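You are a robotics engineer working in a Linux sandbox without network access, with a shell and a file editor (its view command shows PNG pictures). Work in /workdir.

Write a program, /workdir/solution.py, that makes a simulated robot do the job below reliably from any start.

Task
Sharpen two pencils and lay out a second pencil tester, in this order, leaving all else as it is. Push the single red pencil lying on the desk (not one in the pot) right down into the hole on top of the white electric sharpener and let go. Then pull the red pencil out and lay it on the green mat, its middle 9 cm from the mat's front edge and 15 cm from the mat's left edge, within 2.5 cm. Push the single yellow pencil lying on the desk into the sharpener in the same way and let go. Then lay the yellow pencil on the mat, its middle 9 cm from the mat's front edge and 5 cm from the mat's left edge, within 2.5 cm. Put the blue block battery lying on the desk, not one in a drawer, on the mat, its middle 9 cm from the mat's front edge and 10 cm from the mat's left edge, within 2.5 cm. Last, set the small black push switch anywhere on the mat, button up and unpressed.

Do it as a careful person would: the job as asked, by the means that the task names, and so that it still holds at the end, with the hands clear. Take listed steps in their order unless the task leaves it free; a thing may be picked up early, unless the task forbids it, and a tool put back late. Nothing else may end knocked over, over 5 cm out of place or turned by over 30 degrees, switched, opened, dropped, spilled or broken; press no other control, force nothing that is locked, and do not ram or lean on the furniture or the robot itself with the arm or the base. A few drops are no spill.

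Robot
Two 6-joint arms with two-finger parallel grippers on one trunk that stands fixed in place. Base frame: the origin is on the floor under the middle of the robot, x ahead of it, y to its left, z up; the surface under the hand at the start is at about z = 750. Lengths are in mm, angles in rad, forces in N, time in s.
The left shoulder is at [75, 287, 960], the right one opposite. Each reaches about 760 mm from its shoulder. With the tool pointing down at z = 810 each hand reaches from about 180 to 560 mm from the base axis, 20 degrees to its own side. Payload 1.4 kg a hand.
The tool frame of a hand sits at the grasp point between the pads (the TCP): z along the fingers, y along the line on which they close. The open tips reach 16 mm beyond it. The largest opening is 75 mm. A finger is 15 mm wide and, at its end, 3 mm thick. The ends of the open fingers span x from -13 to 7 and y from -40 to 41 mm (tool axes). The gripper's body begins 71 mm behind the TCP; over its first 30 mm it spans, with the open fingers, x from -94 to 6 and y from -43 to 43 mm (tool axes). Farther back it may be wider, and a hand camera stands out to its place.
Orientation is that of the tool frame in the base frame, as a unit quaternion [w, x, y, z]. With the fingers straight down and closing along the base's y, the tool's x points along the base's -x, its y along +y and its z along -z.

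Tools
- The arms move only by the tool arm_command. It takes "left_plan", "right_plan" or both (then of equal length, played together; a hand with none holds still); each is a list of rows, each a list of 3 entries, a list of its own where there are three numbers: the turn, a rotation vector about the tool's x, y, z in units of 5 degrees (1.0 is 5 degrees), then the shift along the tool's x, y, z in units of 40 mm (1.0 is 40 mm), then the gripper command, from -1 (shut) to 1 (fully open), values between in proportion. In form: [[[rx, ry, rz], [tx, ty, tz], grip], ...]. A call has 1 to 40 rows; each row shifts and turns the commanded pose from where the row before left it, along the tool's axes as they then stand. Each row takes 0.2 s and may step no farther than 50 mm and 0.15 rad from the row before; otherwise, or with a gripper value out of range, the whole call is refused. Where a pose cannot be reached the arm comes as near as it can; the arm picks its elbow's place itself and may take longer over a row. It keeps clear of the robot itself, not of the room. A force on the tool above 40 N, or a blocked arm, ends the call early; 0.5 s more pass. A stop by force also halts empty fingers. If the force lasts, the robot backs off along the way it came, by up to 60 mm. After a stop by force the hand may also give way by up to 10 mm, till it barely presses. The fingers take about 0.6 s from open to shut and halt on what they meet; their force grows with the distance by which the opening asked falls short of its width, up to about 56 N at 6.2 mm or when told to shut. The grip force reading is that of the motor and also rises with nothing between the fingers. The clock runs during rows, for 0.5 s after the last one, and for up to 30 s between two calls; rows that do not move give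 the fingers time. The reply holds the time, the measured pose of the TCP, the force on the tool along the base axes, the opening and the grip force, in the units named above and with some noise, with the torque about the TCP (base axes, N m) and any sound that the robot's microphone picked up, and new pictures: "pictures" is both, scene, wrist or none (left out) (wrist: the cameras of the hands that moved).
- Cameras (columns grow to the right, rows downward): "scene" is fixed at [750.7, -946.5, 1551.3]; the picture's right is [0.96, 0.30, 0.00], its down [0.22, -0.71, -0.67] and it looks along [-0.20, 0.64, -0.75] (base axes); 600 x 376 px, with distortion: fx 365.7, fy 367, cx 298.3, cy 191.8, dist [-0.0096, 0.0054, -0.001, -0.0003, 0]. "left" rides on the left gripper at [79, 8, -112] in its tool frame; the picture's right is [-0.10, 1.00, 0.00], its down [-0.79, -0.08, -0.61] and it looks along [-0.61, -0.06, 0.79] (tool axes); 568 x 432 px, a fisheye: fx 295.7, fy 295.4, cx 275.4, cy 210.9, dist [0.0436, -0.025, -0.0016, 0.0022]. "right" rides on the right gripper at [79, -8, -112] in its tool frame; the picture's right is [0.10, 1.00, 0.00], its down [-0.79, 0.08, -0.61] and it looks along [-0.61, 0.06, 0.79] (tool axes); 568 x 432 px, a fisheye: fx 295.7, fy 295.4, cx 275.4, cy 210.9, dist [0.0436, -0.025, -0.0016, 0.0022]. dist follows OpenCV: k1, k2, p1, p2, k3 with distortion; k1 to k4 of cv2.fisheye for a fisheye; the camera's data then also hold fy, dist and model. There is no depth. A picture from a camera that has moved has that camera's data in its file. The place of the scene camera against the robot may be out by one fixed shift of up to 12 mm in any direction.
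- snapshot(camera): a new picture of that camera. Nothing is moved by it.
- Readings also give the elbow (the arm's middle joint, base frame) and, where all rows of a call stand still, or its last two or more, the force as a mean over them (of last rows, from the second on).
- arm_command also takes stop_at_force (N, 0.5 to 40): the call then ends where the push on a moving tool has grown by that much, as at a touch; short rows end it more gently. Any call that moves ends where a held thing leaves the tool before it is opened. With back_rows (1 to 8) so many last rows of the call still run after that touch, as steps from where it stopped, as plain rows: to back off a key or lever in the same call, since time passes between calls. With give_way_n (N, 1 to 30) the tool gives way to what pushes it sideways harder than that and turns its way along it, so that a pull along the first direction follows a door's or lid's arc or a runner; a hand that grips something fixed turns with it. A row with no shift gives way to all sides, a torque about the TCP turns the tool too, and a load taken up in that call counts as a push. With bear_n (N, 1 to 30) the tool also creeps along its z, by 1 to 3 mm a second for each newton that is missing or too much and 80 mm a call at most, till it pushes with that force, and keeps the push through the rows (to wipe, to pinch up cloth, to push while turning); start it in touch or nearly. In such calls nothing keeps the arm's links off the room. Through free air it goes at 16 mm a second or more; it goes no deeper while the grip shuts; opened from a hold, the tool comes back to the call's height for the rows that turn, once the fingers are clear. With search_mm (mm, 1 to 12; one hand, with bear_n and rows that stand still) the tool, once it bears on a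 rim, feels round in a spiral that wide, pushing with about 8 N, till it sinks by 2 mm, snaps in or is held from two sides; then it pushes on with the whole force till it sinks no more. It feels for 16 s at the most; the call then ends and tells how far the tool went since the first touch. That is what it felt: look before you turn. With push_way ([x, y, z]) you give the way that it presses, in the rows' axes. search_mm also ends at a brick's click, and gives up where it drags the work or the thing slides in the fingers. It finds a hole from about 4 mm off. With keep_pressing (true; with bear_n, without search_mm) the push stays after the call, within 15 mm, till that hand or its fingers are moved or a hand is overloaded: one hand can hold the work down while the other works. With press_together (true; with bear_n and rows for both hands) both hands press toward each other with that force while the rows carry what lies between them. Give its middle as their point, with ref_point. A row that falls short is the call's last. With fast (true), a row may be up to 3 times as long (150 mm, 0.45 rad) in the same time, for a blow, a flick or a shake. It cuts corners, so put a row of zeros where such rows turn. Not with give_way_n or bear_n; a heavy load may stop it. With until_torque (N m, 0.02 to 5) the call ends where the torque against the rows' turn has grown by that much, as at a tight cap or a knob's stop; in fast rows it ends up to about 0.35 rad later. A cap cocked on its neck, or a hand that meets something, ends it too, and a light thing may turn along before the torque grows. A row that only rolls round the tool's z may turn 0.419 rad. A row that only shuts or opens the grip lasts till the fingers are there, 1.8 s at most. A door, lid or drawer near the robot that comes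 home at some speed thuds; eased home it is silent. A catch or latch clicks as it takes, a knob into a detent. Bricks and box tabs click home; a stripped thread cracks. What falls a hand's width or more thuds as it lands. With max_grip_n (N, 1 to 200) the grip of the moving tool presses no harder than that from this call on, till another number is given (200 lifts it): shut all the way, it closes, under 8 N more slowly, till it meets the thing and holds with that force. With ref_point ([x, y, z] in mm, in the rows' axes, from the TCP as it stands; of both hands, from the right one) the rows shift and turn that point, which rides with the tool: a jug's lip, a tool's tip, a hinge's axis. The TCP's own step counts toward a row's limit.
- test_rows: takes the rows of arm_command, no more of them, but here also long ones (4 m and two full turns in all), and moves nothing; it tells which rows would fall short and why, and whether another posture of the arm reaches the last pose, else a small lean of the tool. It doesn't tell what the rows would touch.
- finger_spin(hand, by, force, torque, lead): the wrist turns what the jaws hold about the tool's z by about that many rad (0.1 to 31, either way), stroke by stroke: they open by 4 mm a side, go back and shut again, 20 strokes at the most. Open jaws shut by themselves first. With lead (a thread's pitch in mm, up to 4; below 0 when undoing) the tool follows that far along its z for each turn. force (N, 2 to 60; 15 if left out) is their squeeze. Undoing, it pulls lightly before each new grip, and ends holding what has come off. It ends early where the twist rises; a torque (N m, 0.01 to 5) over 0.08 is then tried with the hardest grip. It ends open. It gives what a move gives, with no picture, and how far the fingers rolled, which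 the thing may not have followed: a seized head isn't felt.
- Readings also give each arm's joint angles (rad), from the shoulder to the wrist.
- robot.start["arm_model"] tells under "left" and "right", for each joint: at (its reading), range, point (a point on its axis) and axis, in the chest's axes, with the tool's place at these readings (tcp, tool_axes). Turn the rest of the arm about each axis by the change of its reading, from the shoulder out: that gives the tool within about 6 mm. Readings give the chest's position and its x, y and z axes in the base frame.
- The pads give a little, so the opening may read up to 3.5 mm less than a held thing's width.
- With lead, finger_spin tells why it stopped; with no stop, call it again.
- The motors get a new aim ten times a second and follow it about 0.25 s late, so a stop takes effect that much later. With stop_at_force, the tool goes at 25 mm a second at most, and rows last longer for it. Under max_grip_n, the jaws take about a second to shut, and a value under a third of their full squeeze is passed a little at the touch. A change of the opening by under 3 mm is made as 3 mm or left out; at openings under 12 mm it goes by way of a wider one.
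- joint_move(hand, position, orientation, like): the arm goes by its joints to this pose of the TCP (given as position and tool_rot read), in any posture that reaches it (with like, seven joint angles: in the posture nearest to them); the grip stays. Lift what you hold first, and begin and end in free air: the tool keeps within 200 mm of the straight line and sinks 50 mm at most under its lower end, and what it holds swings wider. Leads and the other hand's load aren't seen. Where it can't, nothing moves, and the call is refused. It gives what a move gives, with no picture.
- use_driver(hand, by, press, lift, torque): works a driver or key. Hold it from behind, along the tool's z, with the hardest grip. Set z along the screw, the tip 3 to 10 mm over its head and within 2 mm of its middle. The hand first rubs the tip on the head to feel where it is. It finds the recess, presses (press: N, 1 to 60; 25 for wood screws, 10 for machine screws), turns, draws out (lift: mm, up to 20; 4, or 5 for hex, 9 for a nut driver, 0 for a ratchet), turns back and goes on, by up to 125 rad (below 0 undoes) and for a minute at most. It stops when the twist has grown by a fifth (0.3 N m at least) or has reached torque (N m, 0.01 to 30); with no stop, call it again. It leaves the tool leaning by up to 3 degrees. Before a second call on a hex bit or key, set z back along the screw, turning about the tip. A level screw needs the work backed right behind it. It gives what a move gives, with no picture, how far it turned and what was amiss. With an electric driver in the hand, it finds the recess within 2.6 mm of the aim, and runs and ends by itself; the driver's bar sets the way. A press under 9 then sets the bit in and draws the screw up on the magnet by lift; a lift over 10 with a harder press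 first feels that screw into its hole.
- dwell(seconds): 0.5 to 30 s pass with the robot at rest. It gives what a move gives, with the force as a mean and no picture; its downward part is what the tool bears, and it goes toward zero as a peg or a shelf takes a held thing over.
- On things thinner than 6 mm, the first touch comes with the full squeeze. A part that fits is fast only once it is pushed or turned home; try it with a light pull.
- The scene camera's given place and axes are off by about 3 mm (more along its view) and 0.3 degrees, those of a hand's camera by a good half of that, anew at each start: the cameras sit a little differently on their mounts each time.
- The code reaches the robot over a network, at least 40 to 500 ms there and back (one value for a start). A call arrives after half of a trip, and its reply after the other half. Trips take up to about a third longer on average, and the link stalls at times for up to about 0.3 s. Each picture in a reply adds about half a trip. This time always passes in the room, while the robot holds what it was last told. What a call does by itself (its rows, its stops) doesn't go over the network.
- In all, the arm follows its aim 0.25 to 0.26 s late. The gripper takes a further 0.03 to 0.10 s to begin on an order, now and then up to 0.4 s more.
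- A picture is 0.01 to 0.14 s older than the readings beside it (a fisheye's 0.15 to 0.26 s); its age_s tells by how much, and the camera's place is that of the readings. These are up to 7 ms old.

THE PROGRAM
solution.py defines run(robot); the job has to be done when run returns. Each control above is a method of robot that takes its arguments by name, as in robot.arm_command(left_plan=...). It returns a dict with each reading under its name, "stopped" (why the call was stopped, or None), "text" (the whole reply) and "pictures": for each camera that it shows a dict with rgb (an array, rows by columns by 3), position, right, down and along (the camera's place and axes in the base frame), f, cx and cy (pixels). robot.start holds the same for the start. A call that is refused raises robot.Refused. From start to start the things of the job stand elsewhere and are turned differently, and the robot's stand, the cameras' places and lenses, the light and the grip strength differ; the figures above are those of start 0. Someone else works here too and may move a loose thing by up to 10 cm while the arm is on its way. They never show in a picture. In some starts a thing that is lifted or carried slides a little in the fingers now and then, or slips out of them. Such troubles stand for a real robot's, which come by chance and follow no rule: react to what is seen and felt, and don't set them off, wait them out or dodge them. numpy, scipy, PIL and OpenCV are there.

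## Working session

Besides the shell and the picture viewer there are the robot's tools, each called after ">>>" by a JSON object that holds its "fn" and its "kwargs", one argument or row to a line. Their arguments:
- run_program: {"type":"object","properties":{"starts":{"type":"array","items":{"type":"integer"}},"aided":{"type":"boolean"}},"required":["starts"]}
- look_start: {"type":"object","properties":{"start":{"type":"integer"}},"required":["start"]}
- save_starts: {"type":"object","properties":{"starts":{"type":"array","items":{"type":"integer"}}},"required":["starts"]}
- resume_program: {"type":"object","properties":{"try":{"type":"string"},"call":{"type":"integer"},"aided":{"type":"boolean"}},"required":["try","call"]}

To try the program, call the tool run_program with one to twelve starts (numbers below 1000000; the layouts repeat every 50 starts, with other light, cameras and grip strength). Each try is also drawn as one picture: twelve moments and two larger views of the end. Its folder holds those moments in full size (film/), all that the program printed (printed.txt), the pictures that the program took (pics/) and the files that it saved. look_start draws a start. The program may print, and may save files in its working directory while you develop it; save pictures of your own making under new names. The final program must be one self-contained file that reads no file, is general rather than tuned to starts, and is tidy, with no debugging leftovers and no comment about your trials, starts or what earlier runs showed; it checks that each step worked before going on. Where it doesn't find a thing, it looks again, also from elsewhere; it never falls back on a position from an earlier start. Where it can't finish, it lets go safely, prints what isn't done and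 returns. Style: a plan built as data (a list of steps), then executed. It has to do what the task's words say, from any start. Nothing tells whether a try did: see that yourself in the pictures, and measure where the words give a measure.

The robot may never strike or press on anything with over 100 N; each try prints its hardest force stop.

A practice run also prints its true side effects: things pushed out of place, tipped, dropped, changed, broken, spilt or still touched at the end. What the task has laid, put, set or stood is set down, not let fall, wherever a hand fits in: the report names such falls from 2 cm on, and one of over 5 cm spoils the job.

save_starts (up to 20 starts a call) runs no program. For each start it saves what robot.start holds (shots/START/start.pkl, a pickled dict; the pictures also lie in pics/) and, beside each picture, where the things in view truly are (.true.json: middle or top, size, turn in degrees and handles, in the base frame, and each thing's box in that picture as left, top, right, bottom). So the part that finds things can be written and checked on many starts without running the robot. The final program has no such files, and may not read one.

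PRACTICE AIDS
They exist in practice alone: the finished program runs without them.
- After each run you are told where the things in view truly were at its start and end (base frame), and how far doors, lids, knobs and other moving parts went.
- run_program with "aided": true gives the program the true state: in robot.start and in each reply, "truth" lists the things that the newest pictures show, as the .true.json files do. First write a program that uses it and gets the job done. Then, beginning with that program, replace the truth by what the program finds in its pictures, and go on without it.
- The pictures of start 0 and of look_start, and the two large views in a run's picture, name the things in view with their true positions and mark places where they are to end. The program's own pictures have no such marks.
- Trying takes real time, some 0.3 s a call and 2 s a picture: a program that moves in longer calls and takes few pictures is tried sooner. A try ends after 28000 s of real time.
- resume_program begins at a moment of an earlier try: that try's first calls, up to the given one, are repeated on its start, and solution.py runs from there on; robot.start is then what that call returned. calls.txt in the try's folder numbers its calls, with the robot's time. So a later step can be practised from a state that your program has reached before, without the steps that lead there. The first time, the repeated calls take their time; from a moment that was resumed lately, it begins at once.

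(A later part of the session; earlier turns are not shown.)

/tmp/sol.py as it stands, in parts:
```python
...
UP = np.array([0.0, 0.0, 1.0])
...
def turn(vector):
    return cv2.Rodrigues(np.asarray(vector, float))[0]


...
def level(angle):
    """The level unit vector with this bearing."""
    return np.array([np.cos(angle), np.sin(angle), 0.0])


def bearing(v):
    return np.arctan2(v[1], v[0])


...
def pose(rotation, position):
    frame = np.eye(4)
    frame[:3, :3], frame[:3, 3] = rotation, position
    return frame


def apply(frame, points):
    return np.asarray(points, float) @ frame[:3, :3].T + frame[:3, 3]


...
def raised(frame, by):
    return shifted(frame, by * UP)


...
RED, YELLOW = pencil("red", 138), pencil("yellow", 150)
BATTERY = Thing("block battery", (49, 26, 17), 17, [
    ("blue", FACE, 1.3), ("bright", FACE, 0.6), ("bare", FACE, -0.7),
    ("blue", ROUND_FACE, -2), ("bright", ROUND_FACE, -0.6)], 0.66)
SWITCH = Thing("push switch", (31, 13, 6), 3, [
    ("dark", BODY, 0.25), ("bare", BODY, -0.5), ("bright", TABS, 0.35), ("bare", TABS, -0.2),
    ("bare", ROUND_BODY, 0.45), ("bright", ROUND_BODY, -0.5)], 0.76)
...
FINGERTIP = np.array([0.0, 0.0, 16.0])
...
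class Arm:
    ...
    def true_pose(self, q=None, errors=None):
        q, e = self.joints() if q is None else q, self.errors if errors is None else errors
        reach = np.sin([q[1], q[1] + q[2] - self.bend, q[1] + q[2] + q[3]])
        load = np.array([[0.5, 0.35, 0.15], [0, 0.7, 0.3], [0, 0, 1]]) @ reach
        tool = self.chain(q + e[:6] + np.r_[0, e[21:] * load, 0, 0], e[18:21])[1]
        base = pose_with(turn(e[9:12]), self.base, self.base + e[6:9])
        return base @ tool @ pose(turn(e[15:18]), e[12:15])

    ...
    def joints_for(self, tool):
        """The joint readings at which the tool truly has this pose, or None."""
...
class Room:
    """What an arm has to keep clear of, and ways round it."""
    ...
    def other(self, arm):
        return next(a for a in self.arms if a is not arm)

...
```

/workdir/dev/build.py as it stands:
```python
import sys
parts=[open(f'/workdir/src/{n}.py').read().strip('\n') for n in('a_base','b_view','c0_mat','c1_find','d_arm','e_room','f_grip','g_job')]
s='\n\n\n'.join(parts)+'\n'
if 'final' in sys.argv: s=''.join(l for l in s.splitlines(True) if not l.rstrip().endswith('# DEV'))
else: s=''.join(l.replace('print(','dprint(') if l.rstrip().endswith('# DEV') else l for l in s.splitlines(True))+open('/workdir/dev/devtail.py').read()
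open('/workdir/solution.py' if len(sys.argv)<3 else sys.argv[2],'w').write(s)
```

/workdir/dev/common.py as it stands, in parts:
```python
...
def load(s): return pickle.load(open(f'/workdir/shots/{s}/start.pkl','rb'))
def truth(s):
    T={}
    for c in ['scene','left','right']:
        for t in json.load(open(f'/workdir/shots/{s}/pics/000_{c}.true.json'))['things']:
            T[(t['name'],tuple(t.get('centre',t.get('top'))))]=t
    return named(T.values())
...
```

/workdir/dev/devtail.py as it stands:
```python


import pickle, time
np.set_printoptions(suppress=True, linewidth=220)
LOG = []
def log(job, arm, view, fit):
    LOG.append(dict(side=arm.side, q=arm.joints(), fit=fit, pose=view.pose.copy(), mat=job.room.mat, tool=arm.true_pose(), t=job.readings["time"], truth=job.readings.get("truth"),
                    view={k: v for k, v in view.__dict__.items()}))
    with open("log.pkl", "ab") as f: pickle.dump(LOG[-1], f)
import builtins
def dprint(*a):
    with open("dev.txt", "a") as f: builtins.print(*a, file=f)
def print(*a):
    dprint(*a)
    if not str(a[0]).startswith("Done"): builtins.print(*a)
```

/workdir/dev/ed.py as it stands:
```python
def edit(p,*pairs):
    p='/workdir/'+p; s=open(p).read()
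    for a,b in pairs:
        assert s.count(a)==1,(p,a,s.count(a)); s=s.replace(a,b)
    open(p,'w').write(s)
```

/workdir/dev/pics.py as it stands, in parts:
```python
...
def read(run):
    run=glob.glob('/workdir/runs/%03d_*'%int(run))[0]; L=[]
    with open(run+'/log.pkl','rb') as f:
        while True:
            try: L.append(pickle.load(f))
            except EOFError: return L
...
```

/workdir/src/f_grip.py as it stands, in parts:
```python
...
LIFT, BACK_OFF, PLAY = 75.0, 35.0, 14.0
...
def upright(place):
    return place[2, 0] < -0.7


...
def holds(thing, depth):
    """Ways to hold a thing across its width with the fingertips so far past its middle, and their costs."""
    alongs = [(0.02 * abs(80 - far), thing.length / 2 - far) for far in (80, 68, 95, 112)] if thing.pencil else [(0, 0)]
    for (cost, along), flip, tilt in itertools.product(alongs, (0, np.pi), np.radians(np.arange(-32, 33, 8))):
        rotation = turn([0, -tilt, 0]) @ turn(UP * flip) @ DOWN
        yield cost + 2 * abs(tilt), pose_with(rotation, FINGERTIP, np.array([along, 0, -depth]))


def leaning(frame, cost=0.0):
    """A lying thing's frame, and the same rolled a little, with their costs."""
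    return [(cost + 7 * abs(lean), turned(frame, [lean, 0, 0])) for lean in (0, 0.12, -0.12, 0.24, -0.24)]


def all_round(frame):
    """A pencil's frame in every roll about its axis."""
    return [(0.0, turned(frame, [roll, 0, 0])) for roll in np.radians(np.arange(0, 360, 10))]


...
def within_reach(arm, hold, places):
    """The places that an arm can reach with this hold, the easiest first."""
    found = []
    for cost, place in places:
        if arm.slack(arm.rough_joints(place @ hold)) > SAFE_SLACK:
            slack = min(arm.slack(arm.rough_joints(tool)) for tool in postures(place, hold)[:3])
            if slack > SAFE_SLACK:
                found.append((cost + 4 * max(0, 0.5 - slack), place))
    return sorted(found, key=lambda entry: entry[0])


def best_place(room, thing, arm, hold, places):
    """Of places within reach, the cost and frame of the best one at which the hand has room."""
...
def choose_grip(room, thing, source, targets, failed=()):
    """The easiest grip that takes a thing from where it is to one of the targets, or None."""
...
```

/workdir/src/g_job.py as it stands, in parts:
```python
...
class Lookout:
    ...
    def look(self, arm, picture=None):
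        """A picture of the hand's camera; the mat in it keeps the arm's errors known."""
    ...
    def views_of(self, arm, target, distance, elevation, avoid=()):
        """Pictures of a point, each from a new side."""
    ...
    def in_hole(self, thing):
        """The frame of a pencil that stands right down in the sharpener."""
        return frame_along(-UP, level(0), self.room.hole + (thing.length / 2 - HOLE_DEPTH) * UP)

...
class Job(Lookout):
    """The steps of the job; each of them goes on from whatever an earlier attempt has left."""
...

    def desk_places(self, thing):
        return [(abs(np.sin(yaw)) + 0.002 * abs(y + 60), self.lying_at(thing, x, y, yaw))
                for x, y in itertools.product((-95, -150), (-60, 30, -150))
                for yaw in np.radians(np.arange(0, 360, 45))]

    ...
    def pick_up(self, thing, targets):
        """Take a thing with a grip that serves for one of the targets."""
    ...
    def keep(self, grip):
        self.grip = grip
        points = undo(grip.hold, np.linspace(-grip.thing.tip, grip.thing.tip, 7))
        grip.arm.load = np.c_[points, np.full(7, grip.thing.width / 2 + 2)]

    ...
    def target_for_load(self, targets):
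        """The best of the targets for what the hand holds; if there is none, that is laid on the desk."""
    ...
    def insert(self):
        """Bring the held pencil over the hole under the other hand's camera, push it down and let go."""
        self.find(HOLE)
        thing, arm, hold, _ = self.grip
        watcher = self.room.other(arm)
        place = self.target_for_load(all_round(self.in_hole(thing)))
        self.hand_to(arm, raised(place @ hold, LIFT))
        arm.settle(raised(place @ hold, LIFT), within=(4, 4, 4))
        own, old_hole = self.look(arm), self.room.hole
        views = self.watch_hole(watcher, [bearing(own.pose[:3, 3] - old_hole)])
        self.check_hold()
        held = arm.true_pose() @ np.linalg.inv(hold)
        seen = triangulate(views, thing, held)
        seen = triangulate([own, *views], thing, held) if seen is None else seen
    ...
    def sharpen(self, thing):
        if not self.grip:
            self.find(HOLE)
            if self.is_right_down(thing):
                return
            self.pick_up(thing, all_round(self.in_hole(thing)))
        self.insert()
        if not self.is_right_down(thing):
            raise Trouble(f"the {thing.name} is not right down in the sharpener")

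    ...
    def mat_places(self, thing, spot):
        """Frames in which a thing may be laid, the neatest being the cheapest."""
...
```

View /workdir/start0/pics/000_scene.png

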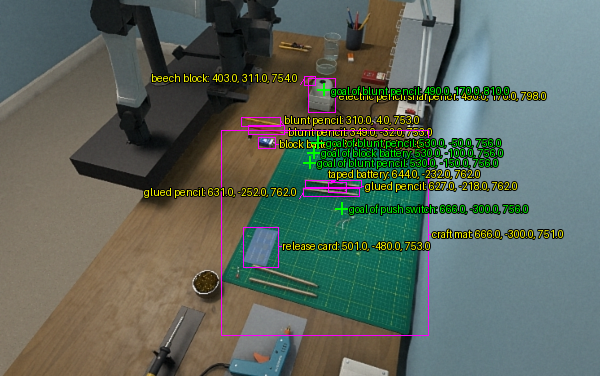

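```bash
cd /workdir && cat > dev/t12.py <<'EOF'
import sys,time; sys.path.insert(0,'/workdir/dev')
import common,pickle,os
os.system('python3 /workdir/dev/build.py final /tmp/sol%d.py'%os.getpid()); exec(open('/tmp/sol%d.py'%os.getpid()).read())
np.set_printoptions(suppress=True,linewidth=250,precision=2)
class R: pass
seed=int(sys.argv[1]); move=float(sys.argv[2])
def setup(s):
    rng=np.random.default_rng(seed*100+s)
    r=R();r.start=common.load(s);T=common.truth(s);J=Job(r)
    for a in J.arms:
        a.errors[:6]=rng.normal(size=6)*.035; a.errors[6:9]=rng.normal(size=3)*4
        a.aim=a.home; a.joints=lambda a=a:a.aim
        def play(aims,step=0,rest=0,a=a): a.aim=np.array(aims[-1]) if aims else a.aim
        a.play=play; a.follow=play
    J.look=lambda arm: arm.true_pose()@arm.mount
    a=np.radians(T['mat']['yaw']+90); M=pose(turn(UP*a),np.r_[T['mat']['centre'][:2],753]-225*level(a)+300*level(a+np.pi/2))
    J.room=room=Room(M,J.arms);room.hole=np.r_[T["hole"]["top"][:2],847.]
    TH=dict(red=RED,yellow=YELLOW,battery=BATTERY,switch=SWITCH)
    for k,th in TH.items(): room.places[th]=pose(turn(UP*(np.radians(T[k]['yaw']+(90 if k=='battery' else 0))+rng.normal()*move/200)),np.r_[T[k]['centre'][:2],750+th.height/2]+level(rng.random()*6.3)*move*rng.random())
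    return J,room,M
if __name__=='__main__':
  for s in (map(int,sys.argv[3:]) if len(sys.argv)>3 else range(50)):
    J,room,M=setup(s)
    t=time.time();o=[];J.spots=[(40,-200),(40,-100),(40,-260),(200,-100)];J.grip=True
    for th,g in((RED,(90,150)),(YELLOW,(90,50)),(BATTERY,(90,100)),(SWITCH,None)):
        tg=J.mat_places(th,g)
        for src,dst in([(room.places[th],J.hole_places(th)),(J.in_hole(th),tg)] if th.pencil else [(room.places[th],tg)]):
            G=choose_grip(room,th,src,dst)
            if G is None: o.append('NONE(%s %s)'%(th.name[:3],src[:2,3].round())); continue
            c,p=best_place(room,th,G.arm,G.hold,within_reach(G.arm,G.hold,dst)); c0=best_place(room,th,G.arm,G.hold,within_reach(G.arm,G.hold,[(0,G.source)]))[0]
            txt='%s%+.0f/%+.0f@%d %.1f %.1f'%(G.arm.side[0],np.sign(G.hold[0,0]),np.degrees(np.arcsin(G.hold[0,2])),th.length/2-apply(G.hold,FINGERTIP)[0]+.1,c0,c)
            if upright(p):
                J.keep(G);G.arm.opening=0;G.arm.aim=G.arm.joints_for(raised(p@G.hold,LIFT))
                w=room.other(G.arm);own=J.look(G.arm)
                V=list(itertools.islice(J.views_of(w,room.hole+30*UP,200,36,[bearing(own[:3,3]-room.hole)]),2))
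                txt+=' az%.0f own%.0f V%s'%(np.degrees(bearing((p@G.hold)[:3,2])),np.degrees(bearing(own[:3,3]-room.hole)),[(int(np.degrees(bearing(v[:3,3]-room.hole))),int(np.linalg.norm(v[:3,3]-room.hole))) for v in V])
                G.arm.load=();G.arm.aim=G.arm.home;w.aim=w.home;G.arm.opening=75
            o.append(txt)
        if G: room.places[th]=p
    print(s,M[:2,3].round(),' | '.join(o),'%.0fs'%(time.time()-t),flush=True)
EOF
python3 - <<'EOF'
import sys; sys.path.insert(0,'/workdir/dev')
from ed import edit
edit('src/g_job.py',
("""    def desk_places(self, thing):""","""    def hole_places(self, thing):
        return all_round(self.in_hole(thing))

    def desk_places(self, thing):"""),
("self.target_for_load(all_round(self.in_hole(thing)))","self.target_for_load(self.hole_places(thing))"),
("self.pick_up(thing, all_round(self.in_hole(thing)))","self.pick_up(thing, self.hole_places(thing))"))
edit('src/f_grip.py',
("""                found.append((cost + 4 * max(0, 0.5 - slack), place))""",
"""                across = upright(place) * max(0, 0.6 + np.sign(arm.base[1]) * (place @ hold)[1, 2])
                found.append((cost + 4 * max(0, 0.5 - slack) + 2 * across, place))"""))
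EOF
(python3 dev/t12.py 1 0 $(seq 0 24) > /tmp/a.txt &  python3 dev/t12.py 1 0 $(seq 25 49) > /tmp/b.txt; wait); cat /tmp/a.txt /tmp/b.txt | cut -c1-260
```

```text
0 [441.   0.] l-1/+16@80 0.0 0.9 az-80 own104 V[(-120, 218), (-164, 218)] | l-1/+32@112 0.5 2.4 | r+1/-0@95 0.0 0.0 az80 own-96 V[(135, 218), (-179, 218)] | l-1/+32@95 0.5 0.0 | r-1/+16@24 0.0 0.0 | r+1/-8@15 0.0 0.0 7s
1 [441. 100.] r+1/+8@80 1.6 0.0 az70 own-107 V[(135, 218), (-179, 218)] | l-1/+32@80 0.1 0.1 | l+1/+8@80 0.0 0.5 az-40 own137 V[(-135, 218), (-89, 213)] | l-1/+32@80 0.1 0.0 | l-1/+24@24 0.0 0.2 | r-1/+0@15 0.0 1.2 8s
2 [ 524. -100.] r+1/+8@80 0.0 0.0 az60 own-117 V[(165, 218), (119, 213)] | r+1/+8@80 0.0 2.5 | r+1/-0@95 0.0 0.0 az60 own-117 V[(165, 218), (119, 213)] | r+1/+16@95 0.0 1.5 | r-1/+8@24 0.0 0.0 | r-1/+0@15 0.0 0.0 9s
3 [441. -50.] l-1/+24@68 0.0 0.6 az-90 own95 V[(-135, 218), (164, 224)] | r+1/-0@80 1.8 4.7 | r+1/-0@95 0.1 0.3 az80 own-97 V[(135, 218), (-179, 218)] | l-1/+32@80 0.4 1.9 | r-1/+16@24 0.0 0.0 | r+1/+16@15 0.0 1.6 10s
4 [491. -50.] l-1/+24@80 0.0 0.5 az-90 own95 V[(-135, 218), (179, 213)] | NONE(red [540. 120.]) | r+1/-0@95 0.2 0.0 az80 own-96 V[(135, 218), (-179, 218)] | l-1/+32@112 1.0 2.0 | r-1/+24@24 0.0 0.0 | r-1/+8@15 0.0 0.0 6s
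5 [441.   0.] l-1/+8@80 0.0 1.5 az-80 own104 V[(-120, 218), (-165, 213)] | l-1/+32@112 0.5 2.7 | r+1/-0@95 0.3 0.0 az90 own-87 V[(135, 218), (-179, 218)] | l-1/+32@95 0.5 0.1 | r-1/+16@24 0.0 0.0 | r-1/-8@15 0.0 1.6 8s
6 [441.   0.] l-1/+24@80 0.1 0.7 az-80 own106 V[(-120, 218), (-164, 218)] | l-1/+32@112 0.8 2.1 | r+1/-0@95 0.1 0.0 az90 own-86 V[(135, 218), (-179, 218)] | l-1/+32@80 0.8 0.1 | r-1/+16@24 0.0 0.0 | r-1/+8@15 0.0 0.0 8s
7 [491. -50.] l-1/+24@80 0.0 0.3 az-90 own95 V[(-134, 218), (179, 268)] | NONE(red [540. 120.]) | r+1/-0@95 1.0 0.0 az80 own-97 V[(135, 218), (-179, 218)] | l-1/+32@112 0.9 2.8 | r-1/+24@24 0.0 0.0 | r+1/+8@15 0.0 2.1 5s
8 [441.   0.] l-1/+16@68 0.5 1.2 az-80 own104 V[(-120, 218), (-165, 218)] | l-1/+32@112 0.5 2.8 | l+1/+8@80 0.7 0.1 az-50 own127 V[(-120, 218), (-165, 218)] | l-1/+32@95 0.5 0.3 | r-1/+16@24 0.0 0.0 | r+1/-8@15 0.0 0.0 9s
9 [347. 347.] l-1/+24@68 0.0 1.1 az-20 own166 V[(-74, 213), (-120, 398)] | l-1/+32@80 0.9 0.0 | l+1/+16@80 0.0 2.3 az0 own177 V[(-74, 213)] | l-1/+32@80 0.9 0.0 | l-1/+8@24 0.0 0.0 | l-1/-8@15 0.0 0.8 6s
10 [441.   0.] l-1/+16@80 0.0 0.9 az-80 own105 V[(-120, 218), (-164, 218)] | l-1/+32@112 0.7 2.5 | l+1/+8@80 0.1 0.3 az-60 own116 V[(-120, 218), (-165, 213)] | l-1/+32@95 0.7 0.0 | r-1/+16@24 0.0 0.0 | r-1/+8@15 0.0 0.0 7s
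11 [491.   0.] l-1/+24@80 0.0 0.5 az-80 own105 V[(-134, 218), (179, 263)] | NONE(red [540. 170.]) | r+1/-0@95 0.7 0.0 az80 own-96 V[(135, 218), (-179, 218)] | l-1/+32@112 0.4 1.0 | r-1/+24@24 0.0 0.0 | r-1/+32@15 0.1 0.0 5s
12 [441. -50.] l-1/+8@80 0.2 1.4 az-90 own94 V[(-134, 218), (179, 268)] | r+1/-0@80 1.5 4.8 | r+1/-0@95 0.2 0.2 az90 own-86 V[(135, 218), (-179, 218)] | l-1/+32@80 0.0 1.9 | r-1/+16@24 0.0 0.0 | r+1/-8@15 0.0 0.0 6s
13 [441.   0.] NONE(red [ 302. -152.]) | l-1/+32@112 0.3 2.0 | r+1/-0@95 0.5 0.0 az80 own-97 V[(135, 218), (-179, 218)] | l-1/+32@80 0.3 0.0 | r-1/+16@24 0.0 0.0 | r+1/-8@15 0.0 0.0 4s
14 [441.   0.] l-1/+24@68 0.0 0.6 az-80 own105 V[(-120, 218), (-165, 213)] | l-1/+32@112 0.6 2.2 | l+1/+8@80 0.2 0.4 az-50 own127 V[(-120, 218), (-165, 213)] | l-1/+32@80 0.6 0.2 | r-1/+16@24 0.0 0.0 | r-1/+0@15 2.1 0.6 5s
15 [441.  50.] l-1/+16@80 0.1 1.0 az-80 own105 V[(-119, 218), (-165, 213)] | l-1/+32@95 0.4 1.0 | l+1/+8@80 0.0 0.3 az-50 own127 V[(-135, 218), (179, 323)] | l-1/+24@80 0.4 0.0 | r-1/+24@24 0.0 0.0 | r+1/-8@15 0.0 0.0 4s
16 [441.   0.] l-1/+8@68 0.0 2.4 az-80 own104 V[(-120, 218), (-165, 213)] | l-1/+32@112 0.4 2.2 | r+1/-0@95 0.3 0.0 az90 own-86 V[(135, 218), (-179, 218)] | l-1/+32@80 0.4 0.2 | r-1/+16@24 0.0 0.0 | r+1/-32@15 1.7 0.0 6s
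17 [ 524. -100.] r+1/+8@80 0.2 0.0 az60 own-117 V[(150, 218), (104, 268)] | r+1/+8@80 0.0 2.5 | r+1/-0@95 0.3 0.0 az60 own-117 V[(150, 218), (104, 268)] | r+1/+16@95 0.0 1.5 | r-1/+8@24 0.0 0.0 | r-1/+8@15 0.0 0.0 6s
18 [441.  50.] l-1/+16@80 0.0 1.1 az-80 own104 V[(-119, 218), (-165, 213)] | l-1/+32@80 0.5 1.7 | l+1/+8@80 0.3 0.3 az-50 own127 V[(-135, 218), (-89, 213)] | l-1/+24@80 0.5 0.2 | r-1/+24@24 0.0 0.0 | r-1/+8@15 0.1 0.0 6s
19 [491.  50.] l-1/+16@80 0.0 1.2 az-80 own104 V[(-119, 218), (-165, 213)] | l-1/+32@112 1.1 2.0 | l+1/+8@80 0.8 0.2 az-50 own127 V[(-135, 218), (-89, 268)] | l-1/+32@80 0.6 0.3 | r-1/+32@24 0.0 0.0 | r+1/+8@15 0.0 2.0 5s
20 [441.  50.] l-1/+24@68 0.0 0.7 az-80 own105 V[(-119, 218), (-165, 213)] | l-1/+32@80 0.3 1.9 | l+1/+8@80 0.1 0.4 az-40 own137 V[(-135, 218), (-89, 213)] | l-1/+32@80 0.3 0.0 | r-1/+24@24 0.0 0.0 | r+1/-0@15 0.0 0.5 5s
21 [491.   0.] l-1/+24@80 0.0 0.7 az-80 own105 V[(-134, 218), (179, 263)] | l-1/+32@112 0.6 7.5 | l+1/+8@80 1.5 0.0 az-50 own127 V[(-135, 218), (-89, 268)] | l-1/+32@112 0.6 0.7 | r-1/+32@24 0.0 0.0 | r+1/-16@15 0.0 0.0 4s
22 [441. -50.] l-1/+16@80 0.0 0.9 az-90 own95 V[(-134, 218), (164, 224)] | r+1/-0@80 1.7 4.8 | r+1/-0@95 0.1 0.3 az80 own-97 V[(135, 218), (-179, 218)] | l-1/+32@112 0.3 0.8 | r-1/+16@24 0.0 0.0 | r-1/+0@15 0.0 0.5 5s
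23 [491. -50.] l-1/+24@80 0.0 0.6 az-90 own95 V[(-135, 218), (179, 213)] | NONE(red [540. 120.]) | r+1/-0@95 1.0 0.0 az80 own-97 V[(135, 218), (-179, 218)] | l-1/+32@112 1.2 2.8 | r-1/+24@24 0.0 0.0 | r-1/+8@15 0.0 0.0 5s
24 [491.  50.] l-1/+24@80 0.0 0.8 az-80 own106 V[(-134, 218), (179, 263)] | l-1/+32@112 1.2 2.4 | l+1/+8@80 1.2 0.0 az-40 own136 V[(-135, 218), (-89, 268)] | l-1/+32@95 1.0 0.1 | r-1/+32@24 0.0 0.0 | r+1/+16@15 0.0 2.0 5s
25 [441.   0.] l-1/+8@80 0.3 1.4 az-80 own104 V[(-120, 218), (-165, 213)] | l-1/+32@112 0.6 2.1 | r+1/-0@95 0.6 0.0 az80 own-96 V[(135, 218), (-179, 218)] | l-1/+32@80 0.6 0.1 | r-1/+16@24 0.0 0.0 | NONE(pus [202. -56.]) 8s
26 [441.   0.] l-1/+16@68 0.3 1.0 az-80 own105 V[(-120, 218), (-165, 213)] | l-1/+32@112 0.5 2.4 | r+1/-0@95 0.4 0.0 az90 own-86 V[(135, 218), (-179, 218)] | l-1/+32@95 0.5 0.0 | r-1/+16@24 0.0 0.0 | r-1/+0@15 0.0 0.6 8s
27 [441.   0.] l-1/+8@80 0.0 1.3 az-80 own104 V[(-120, 218), (-165, 213)] | l-1/+32@112 0.3 2.0 | r+1/-0@95 0.3 0.0 az80 own-97 V[(135, 218), (-179, 218)] | l-1/+32@80 0.3 0.0 | r-1/+16@24 0.0 0.0 | r-1/-16@15 0.0 1.5 7s
28 [491.   0.] l-1/+24@80 0.0 0.8 az-80 own106 V[(-134, 218), (179, 263)] | NONE(red [540. 170.]) | r+1/-0@95 0.3 0.0 az80 own-97 V[(135, 218), (-179, 218)] | l-1/+32@112 0.8 0.8 | r-1/+32@24 0.0 0.0 | r-1/+8@15 0.0 0.1 6s
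29 [491.  50.] l-1/+24@68 0.0 0.7 az-80 own106 V[(-119, 218), (-165, 218)] | l-1/+32@112 1.2 2.1 | l+1/+8@80 0.7 0.1 az-40 own137 V[(-135, 218), (-89, 263)] | l-1/+32@95 1.0 0.0 | r-1/+32@24 0.0 0.0 | r-1/+8@15 0.0 0.3 5s
30 [491.   0.] l-1/+24@80 0.0 0.5 az-80 own105 V[(-134, 218), (179, 263)] | NONE(red [540. 170.]) | l+1/+8@80 1.2 0.0 az-50 own127 V[(-135, 218), (-89, 268)] | l-1/+32@112 0.5 0.8 | r-1/+24@24 0.0 0.1 | r+1/-16@15 0.0 0.0 6s
31 [491.   0.] l-1/+24@80 0.0 0.7 az-80 own105 V[(-134, 218), (179, 213)] | NONE(red [540. 170.]) | r+1/-0@95 0.8 0.0 az80 own-96 V[(135, 218), (-179, 218)] | l-1/+32@112 0.6 0.9 | r-1/+24@24 0.0 0.0 | r-1/+16@15 0.0 0.0 6s
32 [441. -50.] l-1/+16@68 1.5 1.3 az-90 own94 V[(-135, 218), (179, 268)] | r+1/-0@80 1.6 4.8 | r+1/-0@95 0.1 0.3 az90 own-86 V[(135, 218), (-179, 218)] | l-1/+32@95 0.3 0.9 | r-1/+16@24 0.0 0.0 | r+1/-0@15 0.0 0.3 12s
33 [441. -50.] l-1/+16@68 2.3 1.4 az-90 own94 V[(-135, 218), (179, 268)] | r+1/-0@80 1.9 4.7 | r+1/-0@95 0.0 0.4 az80 own-96 V[(135, 218), (-179, 218)] | l-1/+32@95 0.5 1.1 | r-1/+16@24 0.0 0.0 | r+1/-32@15 0.0 0.0 7s
34 [441.  50.] l-1/+16@80 0.0 1.0 az-80 own104 V[(-119, 218), (-165, 213)] | l-1/+32@80 0.4 1.7 | l+1/+8@80 0.6 0.2 az-50 own127 V[(-135, 218), (-89, 268)] | l-1/+24@80 0.4 0.1 | r-1/+16@24 0.0 0.3 | r+1/-8@15 0.0 0.0 5s
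35 [491.  50.] l-1/+24@80 0.0 0.8 az-80 own105 V[(-119, 218), (-165, 213)] | l-1/+32@112 1.2 2.3 | l+1/+8@80 1.4 0.1 az-40 own137 V[(-135, 218), (-89, 213)] | l-1/+32@95 1.0 0.1 | r-1/+32@24 0.0 0.0 | r+1/+16@15 0.3 1.7 5s
36 [541. 100.] l-1/+24@80 0.0 0.8 az-70 own115 V[(-104, 218), (-150, 213)] | l-1/+32@112 0.8 5.0 | l+1/-0@95 0.3 0.9 az-50 own127 V[(-104, 218), (-150, 213)] | l-1/+32@112 0.8 0.6 | NONE(blo [474.   0.]) | r+1/-24@15 0.0 0.2 4s
37 [491.   0.] l-1/+16@80 0.0 1.0 az-80 own104 V[(-135, 218), (179, 268)] | l-1/+32@112 0.8 7.6 | r+1/-0@95 0.7 0.0 az80 own-96 V[(135, 218), (-179, 218)] | l-1/+32@112 0.8 0.8 | r-1/+32@24 0.0 0.0 | r+1/+8@15 0.0 2.1 5s
38 [441. -50.] l-1/+8@68 1.8 2.2 az-90 own94 V[(-135, 218), (179, 268)] | r+1/-0@80 1.6 4.7 | r+1/-0@95 0.6 0.2 az90 own-87 V[(135, 218), (-179, 218)] | l-1/+32@80 0.2 1.7 | r-1/+16@24 0.0 0.0 | r+1/-0@15 1.4 0.3 7s
39 [ 524. -100.] r+1/+8@80 0.0 0.0 az60 own-116 V[(150, 218), (-164, 213)] | r+1/-0@80 1.4 1.4 | r+1/-0@95 0.2 0.0 az60 own-116 V[(150, 218), (-164, 213)] | r+1/+8@80 0.0 2.3 | r-1/+8@24 0.0 0.0 | r+1/-8@15 0.0 0.0 7s
40 [441. -50.] l-1/+24@68 0.0 0.2 az-90 own95 V[(-135, 218), (179, 268)] | r+1/-0@80 1.7 5.0 | l+1/+8@80 0.3 0.2 az-60 own117 V[(-120, 218), (-164, 218)] | l-1/+32@95 0.0 1.1 | r-1/+16@24 0.0 0.0 | r+1/-0@15 0.1 0.6 7s
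41 [491.  50.] l-1/+24@68 0.0 0.5 az-80 own105 V[(-135, 218), (179, 263)] | l-1/+32@112 1.1 2.3 | l+1/+8@80 0.9 0.0 az-50 own127 V[(-135, 218), (-89, 268)] | l-1/+32@95 0.9 0.1 | r-1/+32@24 0.0 0.0 | l-1/+32@15 0.2 0.4 6s
42 [441.  50.] l-1/+16@80 0.0 1.0 az-80 own105 V[(-119, 218), (-165, 213)] | l-1/+32@80 0.1 1.7 | l+1/+8@80 0.4 0.3 az-50 own127 V[(-135, 218), (179, 323)] | l-1/+32@80 0.1 0.0 | r-1/+16@24 0.0 0.3 | r-1/+8@15 0.0 0.0 7s
43 [491. -50.] l-1/+24@80 0.0 0.4 az-90 own95 V[(-134, 218), (164, 224)] | NONE(red [540. 120.]) | r+1/-0@95 1.0 0.0 az80 own-96 V[(135, 218), (-179, 218)] | l-1/+32@112 1.0 2.8 | r-1/+24@24 0.0 0.0 | r-1/+8@15 0.0 0.0 6s
44 [441.   0.] l-1/+8@80 0.9 1.6 az-80 own104 V[(-120, 218), (-165, 213)] | l-1/+32@112 0.6 2.5 | r+1/-0@95 0.0 0.1 az80 own-96 V[(135, 218), (-179, 218)] | l-1/+32@95 0.6 0.0 | r-1/+16@24 0.0 0.0 | r-1/+8@15 0.0 0.0 6s
45 [441.   0.] l-1/+8@80 0.6 1.5 az-80 own104 V[(-120, 218), (-165, 213)] | l-1/+32@112 0.7 2.0 | r+1/-0@95 0.3 0.0 az90 own-86 V[(135, 218), (-179, 218)] | l-1/+32@80 0.7 0.0 | r-1/+16@24 0.0 0.0 | r+1/-0@15 1.1 0.7 7s
46 [ 524. -100.] r+1/+8@80 0.2 0.0 az60 own-117 V[(150, 218), (104, 268)] | r+1/-0@80 1.4 1.3 | r+1/-0@95 0.2 0.0 az60 own-116 V[(150, 218), (104, 268)] | r+1/+8@80 0.0 2.3 | r-1/+8@24 0.0 0.1 | r+1/-16@15 0.0 0.0 5s
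47 [441.  50.] l-1/+16@68 0.0 1.1 az-80 own104 V[(-135, 218), (179, 268)] | l-1/+32@80 0.3 1.5 | l+1/+8@80 0.3 0.3 az-50 own127 V[(-135, 218), (-89, 213)] | l-1/+24@80 0.4 0.0 | r-1/+24@24 0.0 0.0 | r-1/+8@15 0.0 0.0 6s
48 [491. -50.] l-1/+24@80 0.0 1.0 az-90 own95 V[(-135, 218), (179, 268)] | NONE(red [540. 120.]) | r+1/-0@95 0.4 0.0 az80 own-97 V[(135, 218), (-179, 218)] | l-1/+32@112 1.5 2.7 | r-1/+24@24 0.0 0.0 | r+1/-8@15 0.0 0.0 5s
49 [441.   0.] l-1/+16@80 0.8 1.0 az-80 own104 V[(-120, 218), (-164, 218)] | l-1/+32@112 0.8 2.1 | r+1/-0@95 0.2 0.0 az80 own-96 V[(135, 218), (-179, 218)] | l-1/+32@80 0.6 0.1 | r-1/+16@24 0.0 0.0 | r+1/-0@15 0.0 0.6 5s
```

```bash
cd /workdir && python3 - <<'EOF'
import sys; sys.path.insert(0,'/workdir/dev')
from ed import edit
edit('src/f_grip.py',
("np.radians(np.arange(-32, 33, 8))","np.radians(np.arange(-40, 41, 8))"),
("for lean in (0, 0.12, -0.12, 0.24, -0.24)]","for lean in np.linspace(-0.36, 0.36, 7)]"))
EOF
(python3 dev/t12.py 1 0 4 7 11 13 21 23 25 > /tmp/a.txt &  python3 dev/t12.py 1 0 28 30 31 36 37 43 48 > /tmp/b.txt; wait); cat /tmp/a.txt /tmp/b.txt | cut -c1-260; python3 - <<'EOF'
import sys; sys.path.insert(0,'/workdir/dev')
import common, numpy as np
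s=common.load(0); print(np.degrees(s['arm_model']['right']['range']).round())
for k in range(50):
    T=common.truth(k); print(k,[ (n,T[n]['centre'][:2],T[n]['yaw']) for n in ('red','yellow','switch','battery')]) if k in (13,16,20,25,35,36,38,40,7) else 0
EOF
```

```text
4 [491. -50.] l-1/+24@80 0.0 0.5 az-90 own95 V[(-135, 218), (179, 213)] | NONE(red [540. 120.]) | r+1/-0@95 0.2 0.0 az80 own-96 V[(135, 218), (-179, 218)] | l-1/+32@112 1.0 2.0 | r-1/+24@24 0.0 0.0 | r-1/+8@15 0.0 0.0 7s
7 [491. -50.] l-1/+24@80 0.0 0.3 az-90 own95 V[(-134, 218), (179, 268)] | r+1/-8@112 0.9 8.4 | r+1/-0@95 1.0 0.0 az80 own-97 V[(135, 218), (-179, 218)] | l-1/+32@112 0.9 2.7 | r-1/+24@24 0.0 0.0 | r+1/+8@15 0.0 2.1 6s
11 [491.   0.] l-1/+24@80 0.0 0.5 az-80 own105 V[(-134, 218), (179, 263)] | l-1/+32@112 0.4 5.2 | r+1/-0@95 0.7 0.0 az80 own-96 V[(135, 218), (-179, 218)] | l-1/+32@112 0.4 1.0 | r-1/+24@24 0.0 0.0 | r-1/+32@15 0.1 0.0 6s
13 [441.   0.] NONE(red [ 302. -152.]) | l-1/+32@112 0.3 2.0 | r+1/-0@95 0.5 0.0 az80 own-97 V[(135, 218), (-179, 218)] | l-1/+32@80 0.3 0.0 | r-1/+16@24 0.0 0.0 | r+1/-8@15 0.0 0.0 7s
21 [491.   0.] l-1/+24@80 0.0 0.7 az-80 own105 V[(-134, 218), (179, 263)] | l-1/+32@112 0.6 3.8 | l+1/+8@80 1.5 0.0 az-50 own127 V[(-135, 218), (-89, 268)] | l-1/+32@112 0.6 0.7 | r-1/+32@24 0.0 0.0 | r+1/-16@15 0.0 0.0 6s
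23 [491. -50.] l-1/+24@80 0.0 0.6 az-90 own95 V[(-135, 218), (179, 213)] | r+1/-8@112 1.2 8.1 | r+1/-0@95 1.0 0.0 az80 own-97 V[(135, 218), (-179, 218)] | l-1/+32@112 1.2 2.8 | r-1/+24@24 0.0 0.0 | r-1/+8@15 0.0 0.0 7s
25 [441.   0.] l-1/+8@80 0.3 1.4 az-80 own104 V[(-120, 218), (-165, 213)] | l-1/+32@112 0.6 2.1 | r+1/-0@95 0.6 0.0 az80 own-96 V[(135, 218), (-179, 218)] | l-1/+32@80 0.6 0.1 | r-1/+16@24 0.0 0.0 | NONE(pus [202. -56.]) 7s
28 [491.   0.] l-1/+24@80 0.0 0.8 az-80 own106 V[(-134, 218), (179, 263)] | l-1/+32@112 0.8 4.1 | r+1/-0@95 0.3 0.0 az80 own-97 V[(135, 218), (-179, 218)] | l-1/+32@112 0.8 0.8 | r-1/+32@24 0.0 0.0 | r-1/+8@15 0.0 0.1 5s
30 [491.   0.] l-1/+24@80 0.0 0.5 az-80 own105 V[(-134, 218), (179, 263)] | l-1/+32@112 0.5 4.0 | l+1/+8@80 1.2 0.0 az-50 own127 V[(-135, 218), (-89, 268)] | l-1/+32@112 0.5 0.8 | r-1/+24@24 0.0 0.1 | r+1/-16@15 0.0 0.0 6s
31 [491.   0.] l-1/+24@80 0.0 0.7 az-80 own105 V[(-134, 218), (179, 213)] | l-1/+32@112 0.6 5.2 | r+1/-0@95 0.8 0.0 az80 own-96 V[(135, 218), (-179, 218)] | l-1/+32@112 0.6 0.9 | r-1/+24@24 0.0 0.0 | r-1/+16@15 0.0 0.0 6s
36 [541. 100.] l-1/+24@80 0.0 0.8 az-70 own115 V[(-104, 218), (-150, 213)] | l-1/+32@112 0.8 3.4 | l+1/-0@95 0.3 0.9 az-50 own127 V[(-104, 218), (-150, 213)] | l-1/+32@112 0.8 0.6 | r-1/+32@24 0.0 3.8 | r+1/-24@15 0.0 0.2 4s
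37 [491.   0.] l-1/+16@80 0.0 1.0 az-80 own104 V[(-135, 218), (179, 268)] | l-1/+32@112 0.8 3.8 | r+1/-0@95 0.7 0.0 az80 own-96 V[(135, 218), (-179, 218)] | l-1/+32@112 0.8 0.8 | r-1/+32@24 0.0 0.0 | r+1/+8@15 0.0 2.1 6s
43 [491. -50.] l-1/+24@80 0.0 0.4 az-90 own95 V[(-134, 218), (164, 224)] | r+1/-0@80 1.4 8.4 | r+1/-0@95 1.0 0.0 az80 own-96 V[(135, 218), (-179, 218)] | l-1/+32@112 1.0 2.7 | r-1/+24@24 0.0 0.0 | r-1/+8@15 0.0 0.0 6s
48 [491. -50.] l-1/+24@80 0.0 1.0 az-90 own95 V[(-135, 218), (179, 268)] | NONE(red [540. 120.]) | r+1/-0@95 0.4 0.0 az80 own-97 V[(135, 218), (-179, 218)] | l-1/+32@112 1.5 2.7 | r-1/+24@24 0.0 0.0 | r+1/-8@15 0.0 0.0 5s
[[-148.  173.]
 [ -88.  118.]
 [   0.    0.]
 [   2.  175.]
 [ -88.   88.]
 [   2.  178.]
 [-118.  118.]]
7 [('red', [360.0, -62.0], 0.0), ('yellow', [406.0, -15.0], 180.0), ('switch', [211.0, -222.0], -168.0), ('battery', [424.0, -150.0], -90.0)]
13 [('red', [302.0, -152.0], 0.0), ('yellow', [348.0, 14.0], 180.0), ('switch', [362.0, -191.0], 174.0), ('battery', [374.0, -100.0], -90.0)]
16 [('red', [304.0, -9.0], 0.0), ('yellow', [347.0, 20.0], 180.0), ('switch', [195.0, -137.0], -72.0), ('battery', [374.0, -100.0], -90.0)]
20 [('red', [348.0, 6.0], 0.0), ('yellow', [312.0, 114.0], 180.0), ('switch', [212.0, 16.0], -108.0), ('battery', [374.0, -50.0], -90.0)]
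25 [('red', [353.0, -65.0], 0.0), ('yellow', [351.0, 10.0], 180.0), ('switch', [202.0, -56.0], -82.0), ('battery', [374.0, -100.0], -90.0)]
35 [('red', [360.0, 2.0], 0.0), ('yellow', [394.0, 49.0], 180.0), ('switch', [202.0, -118.0], -145.0), ('battery', [424.0, -50.0], -90.0)]
36 [('red', [407.0, 60.0], 0.0), ('yellow', [424.0, 111.0], 180.0), ('switch', [267.0, -35.0], -60.0), ('battery', [474.0, 0.0], -90.0)]
38 [('red', [323.0, -84.0], 0.0), ('yellow', [357.0, 25.0], 180.0), ('switch', [205.0, -79.0], -137.0), ('battery', [374.0, -150.0], -90.0)]
40 [('red', [349.0, -54.0], 0.0), ('yellow', [332.0, 24.0], 180.0), ('switch', [206.0, -204.0], -114.0), ('battery', [374.0, -150.0], -90.0)]
```

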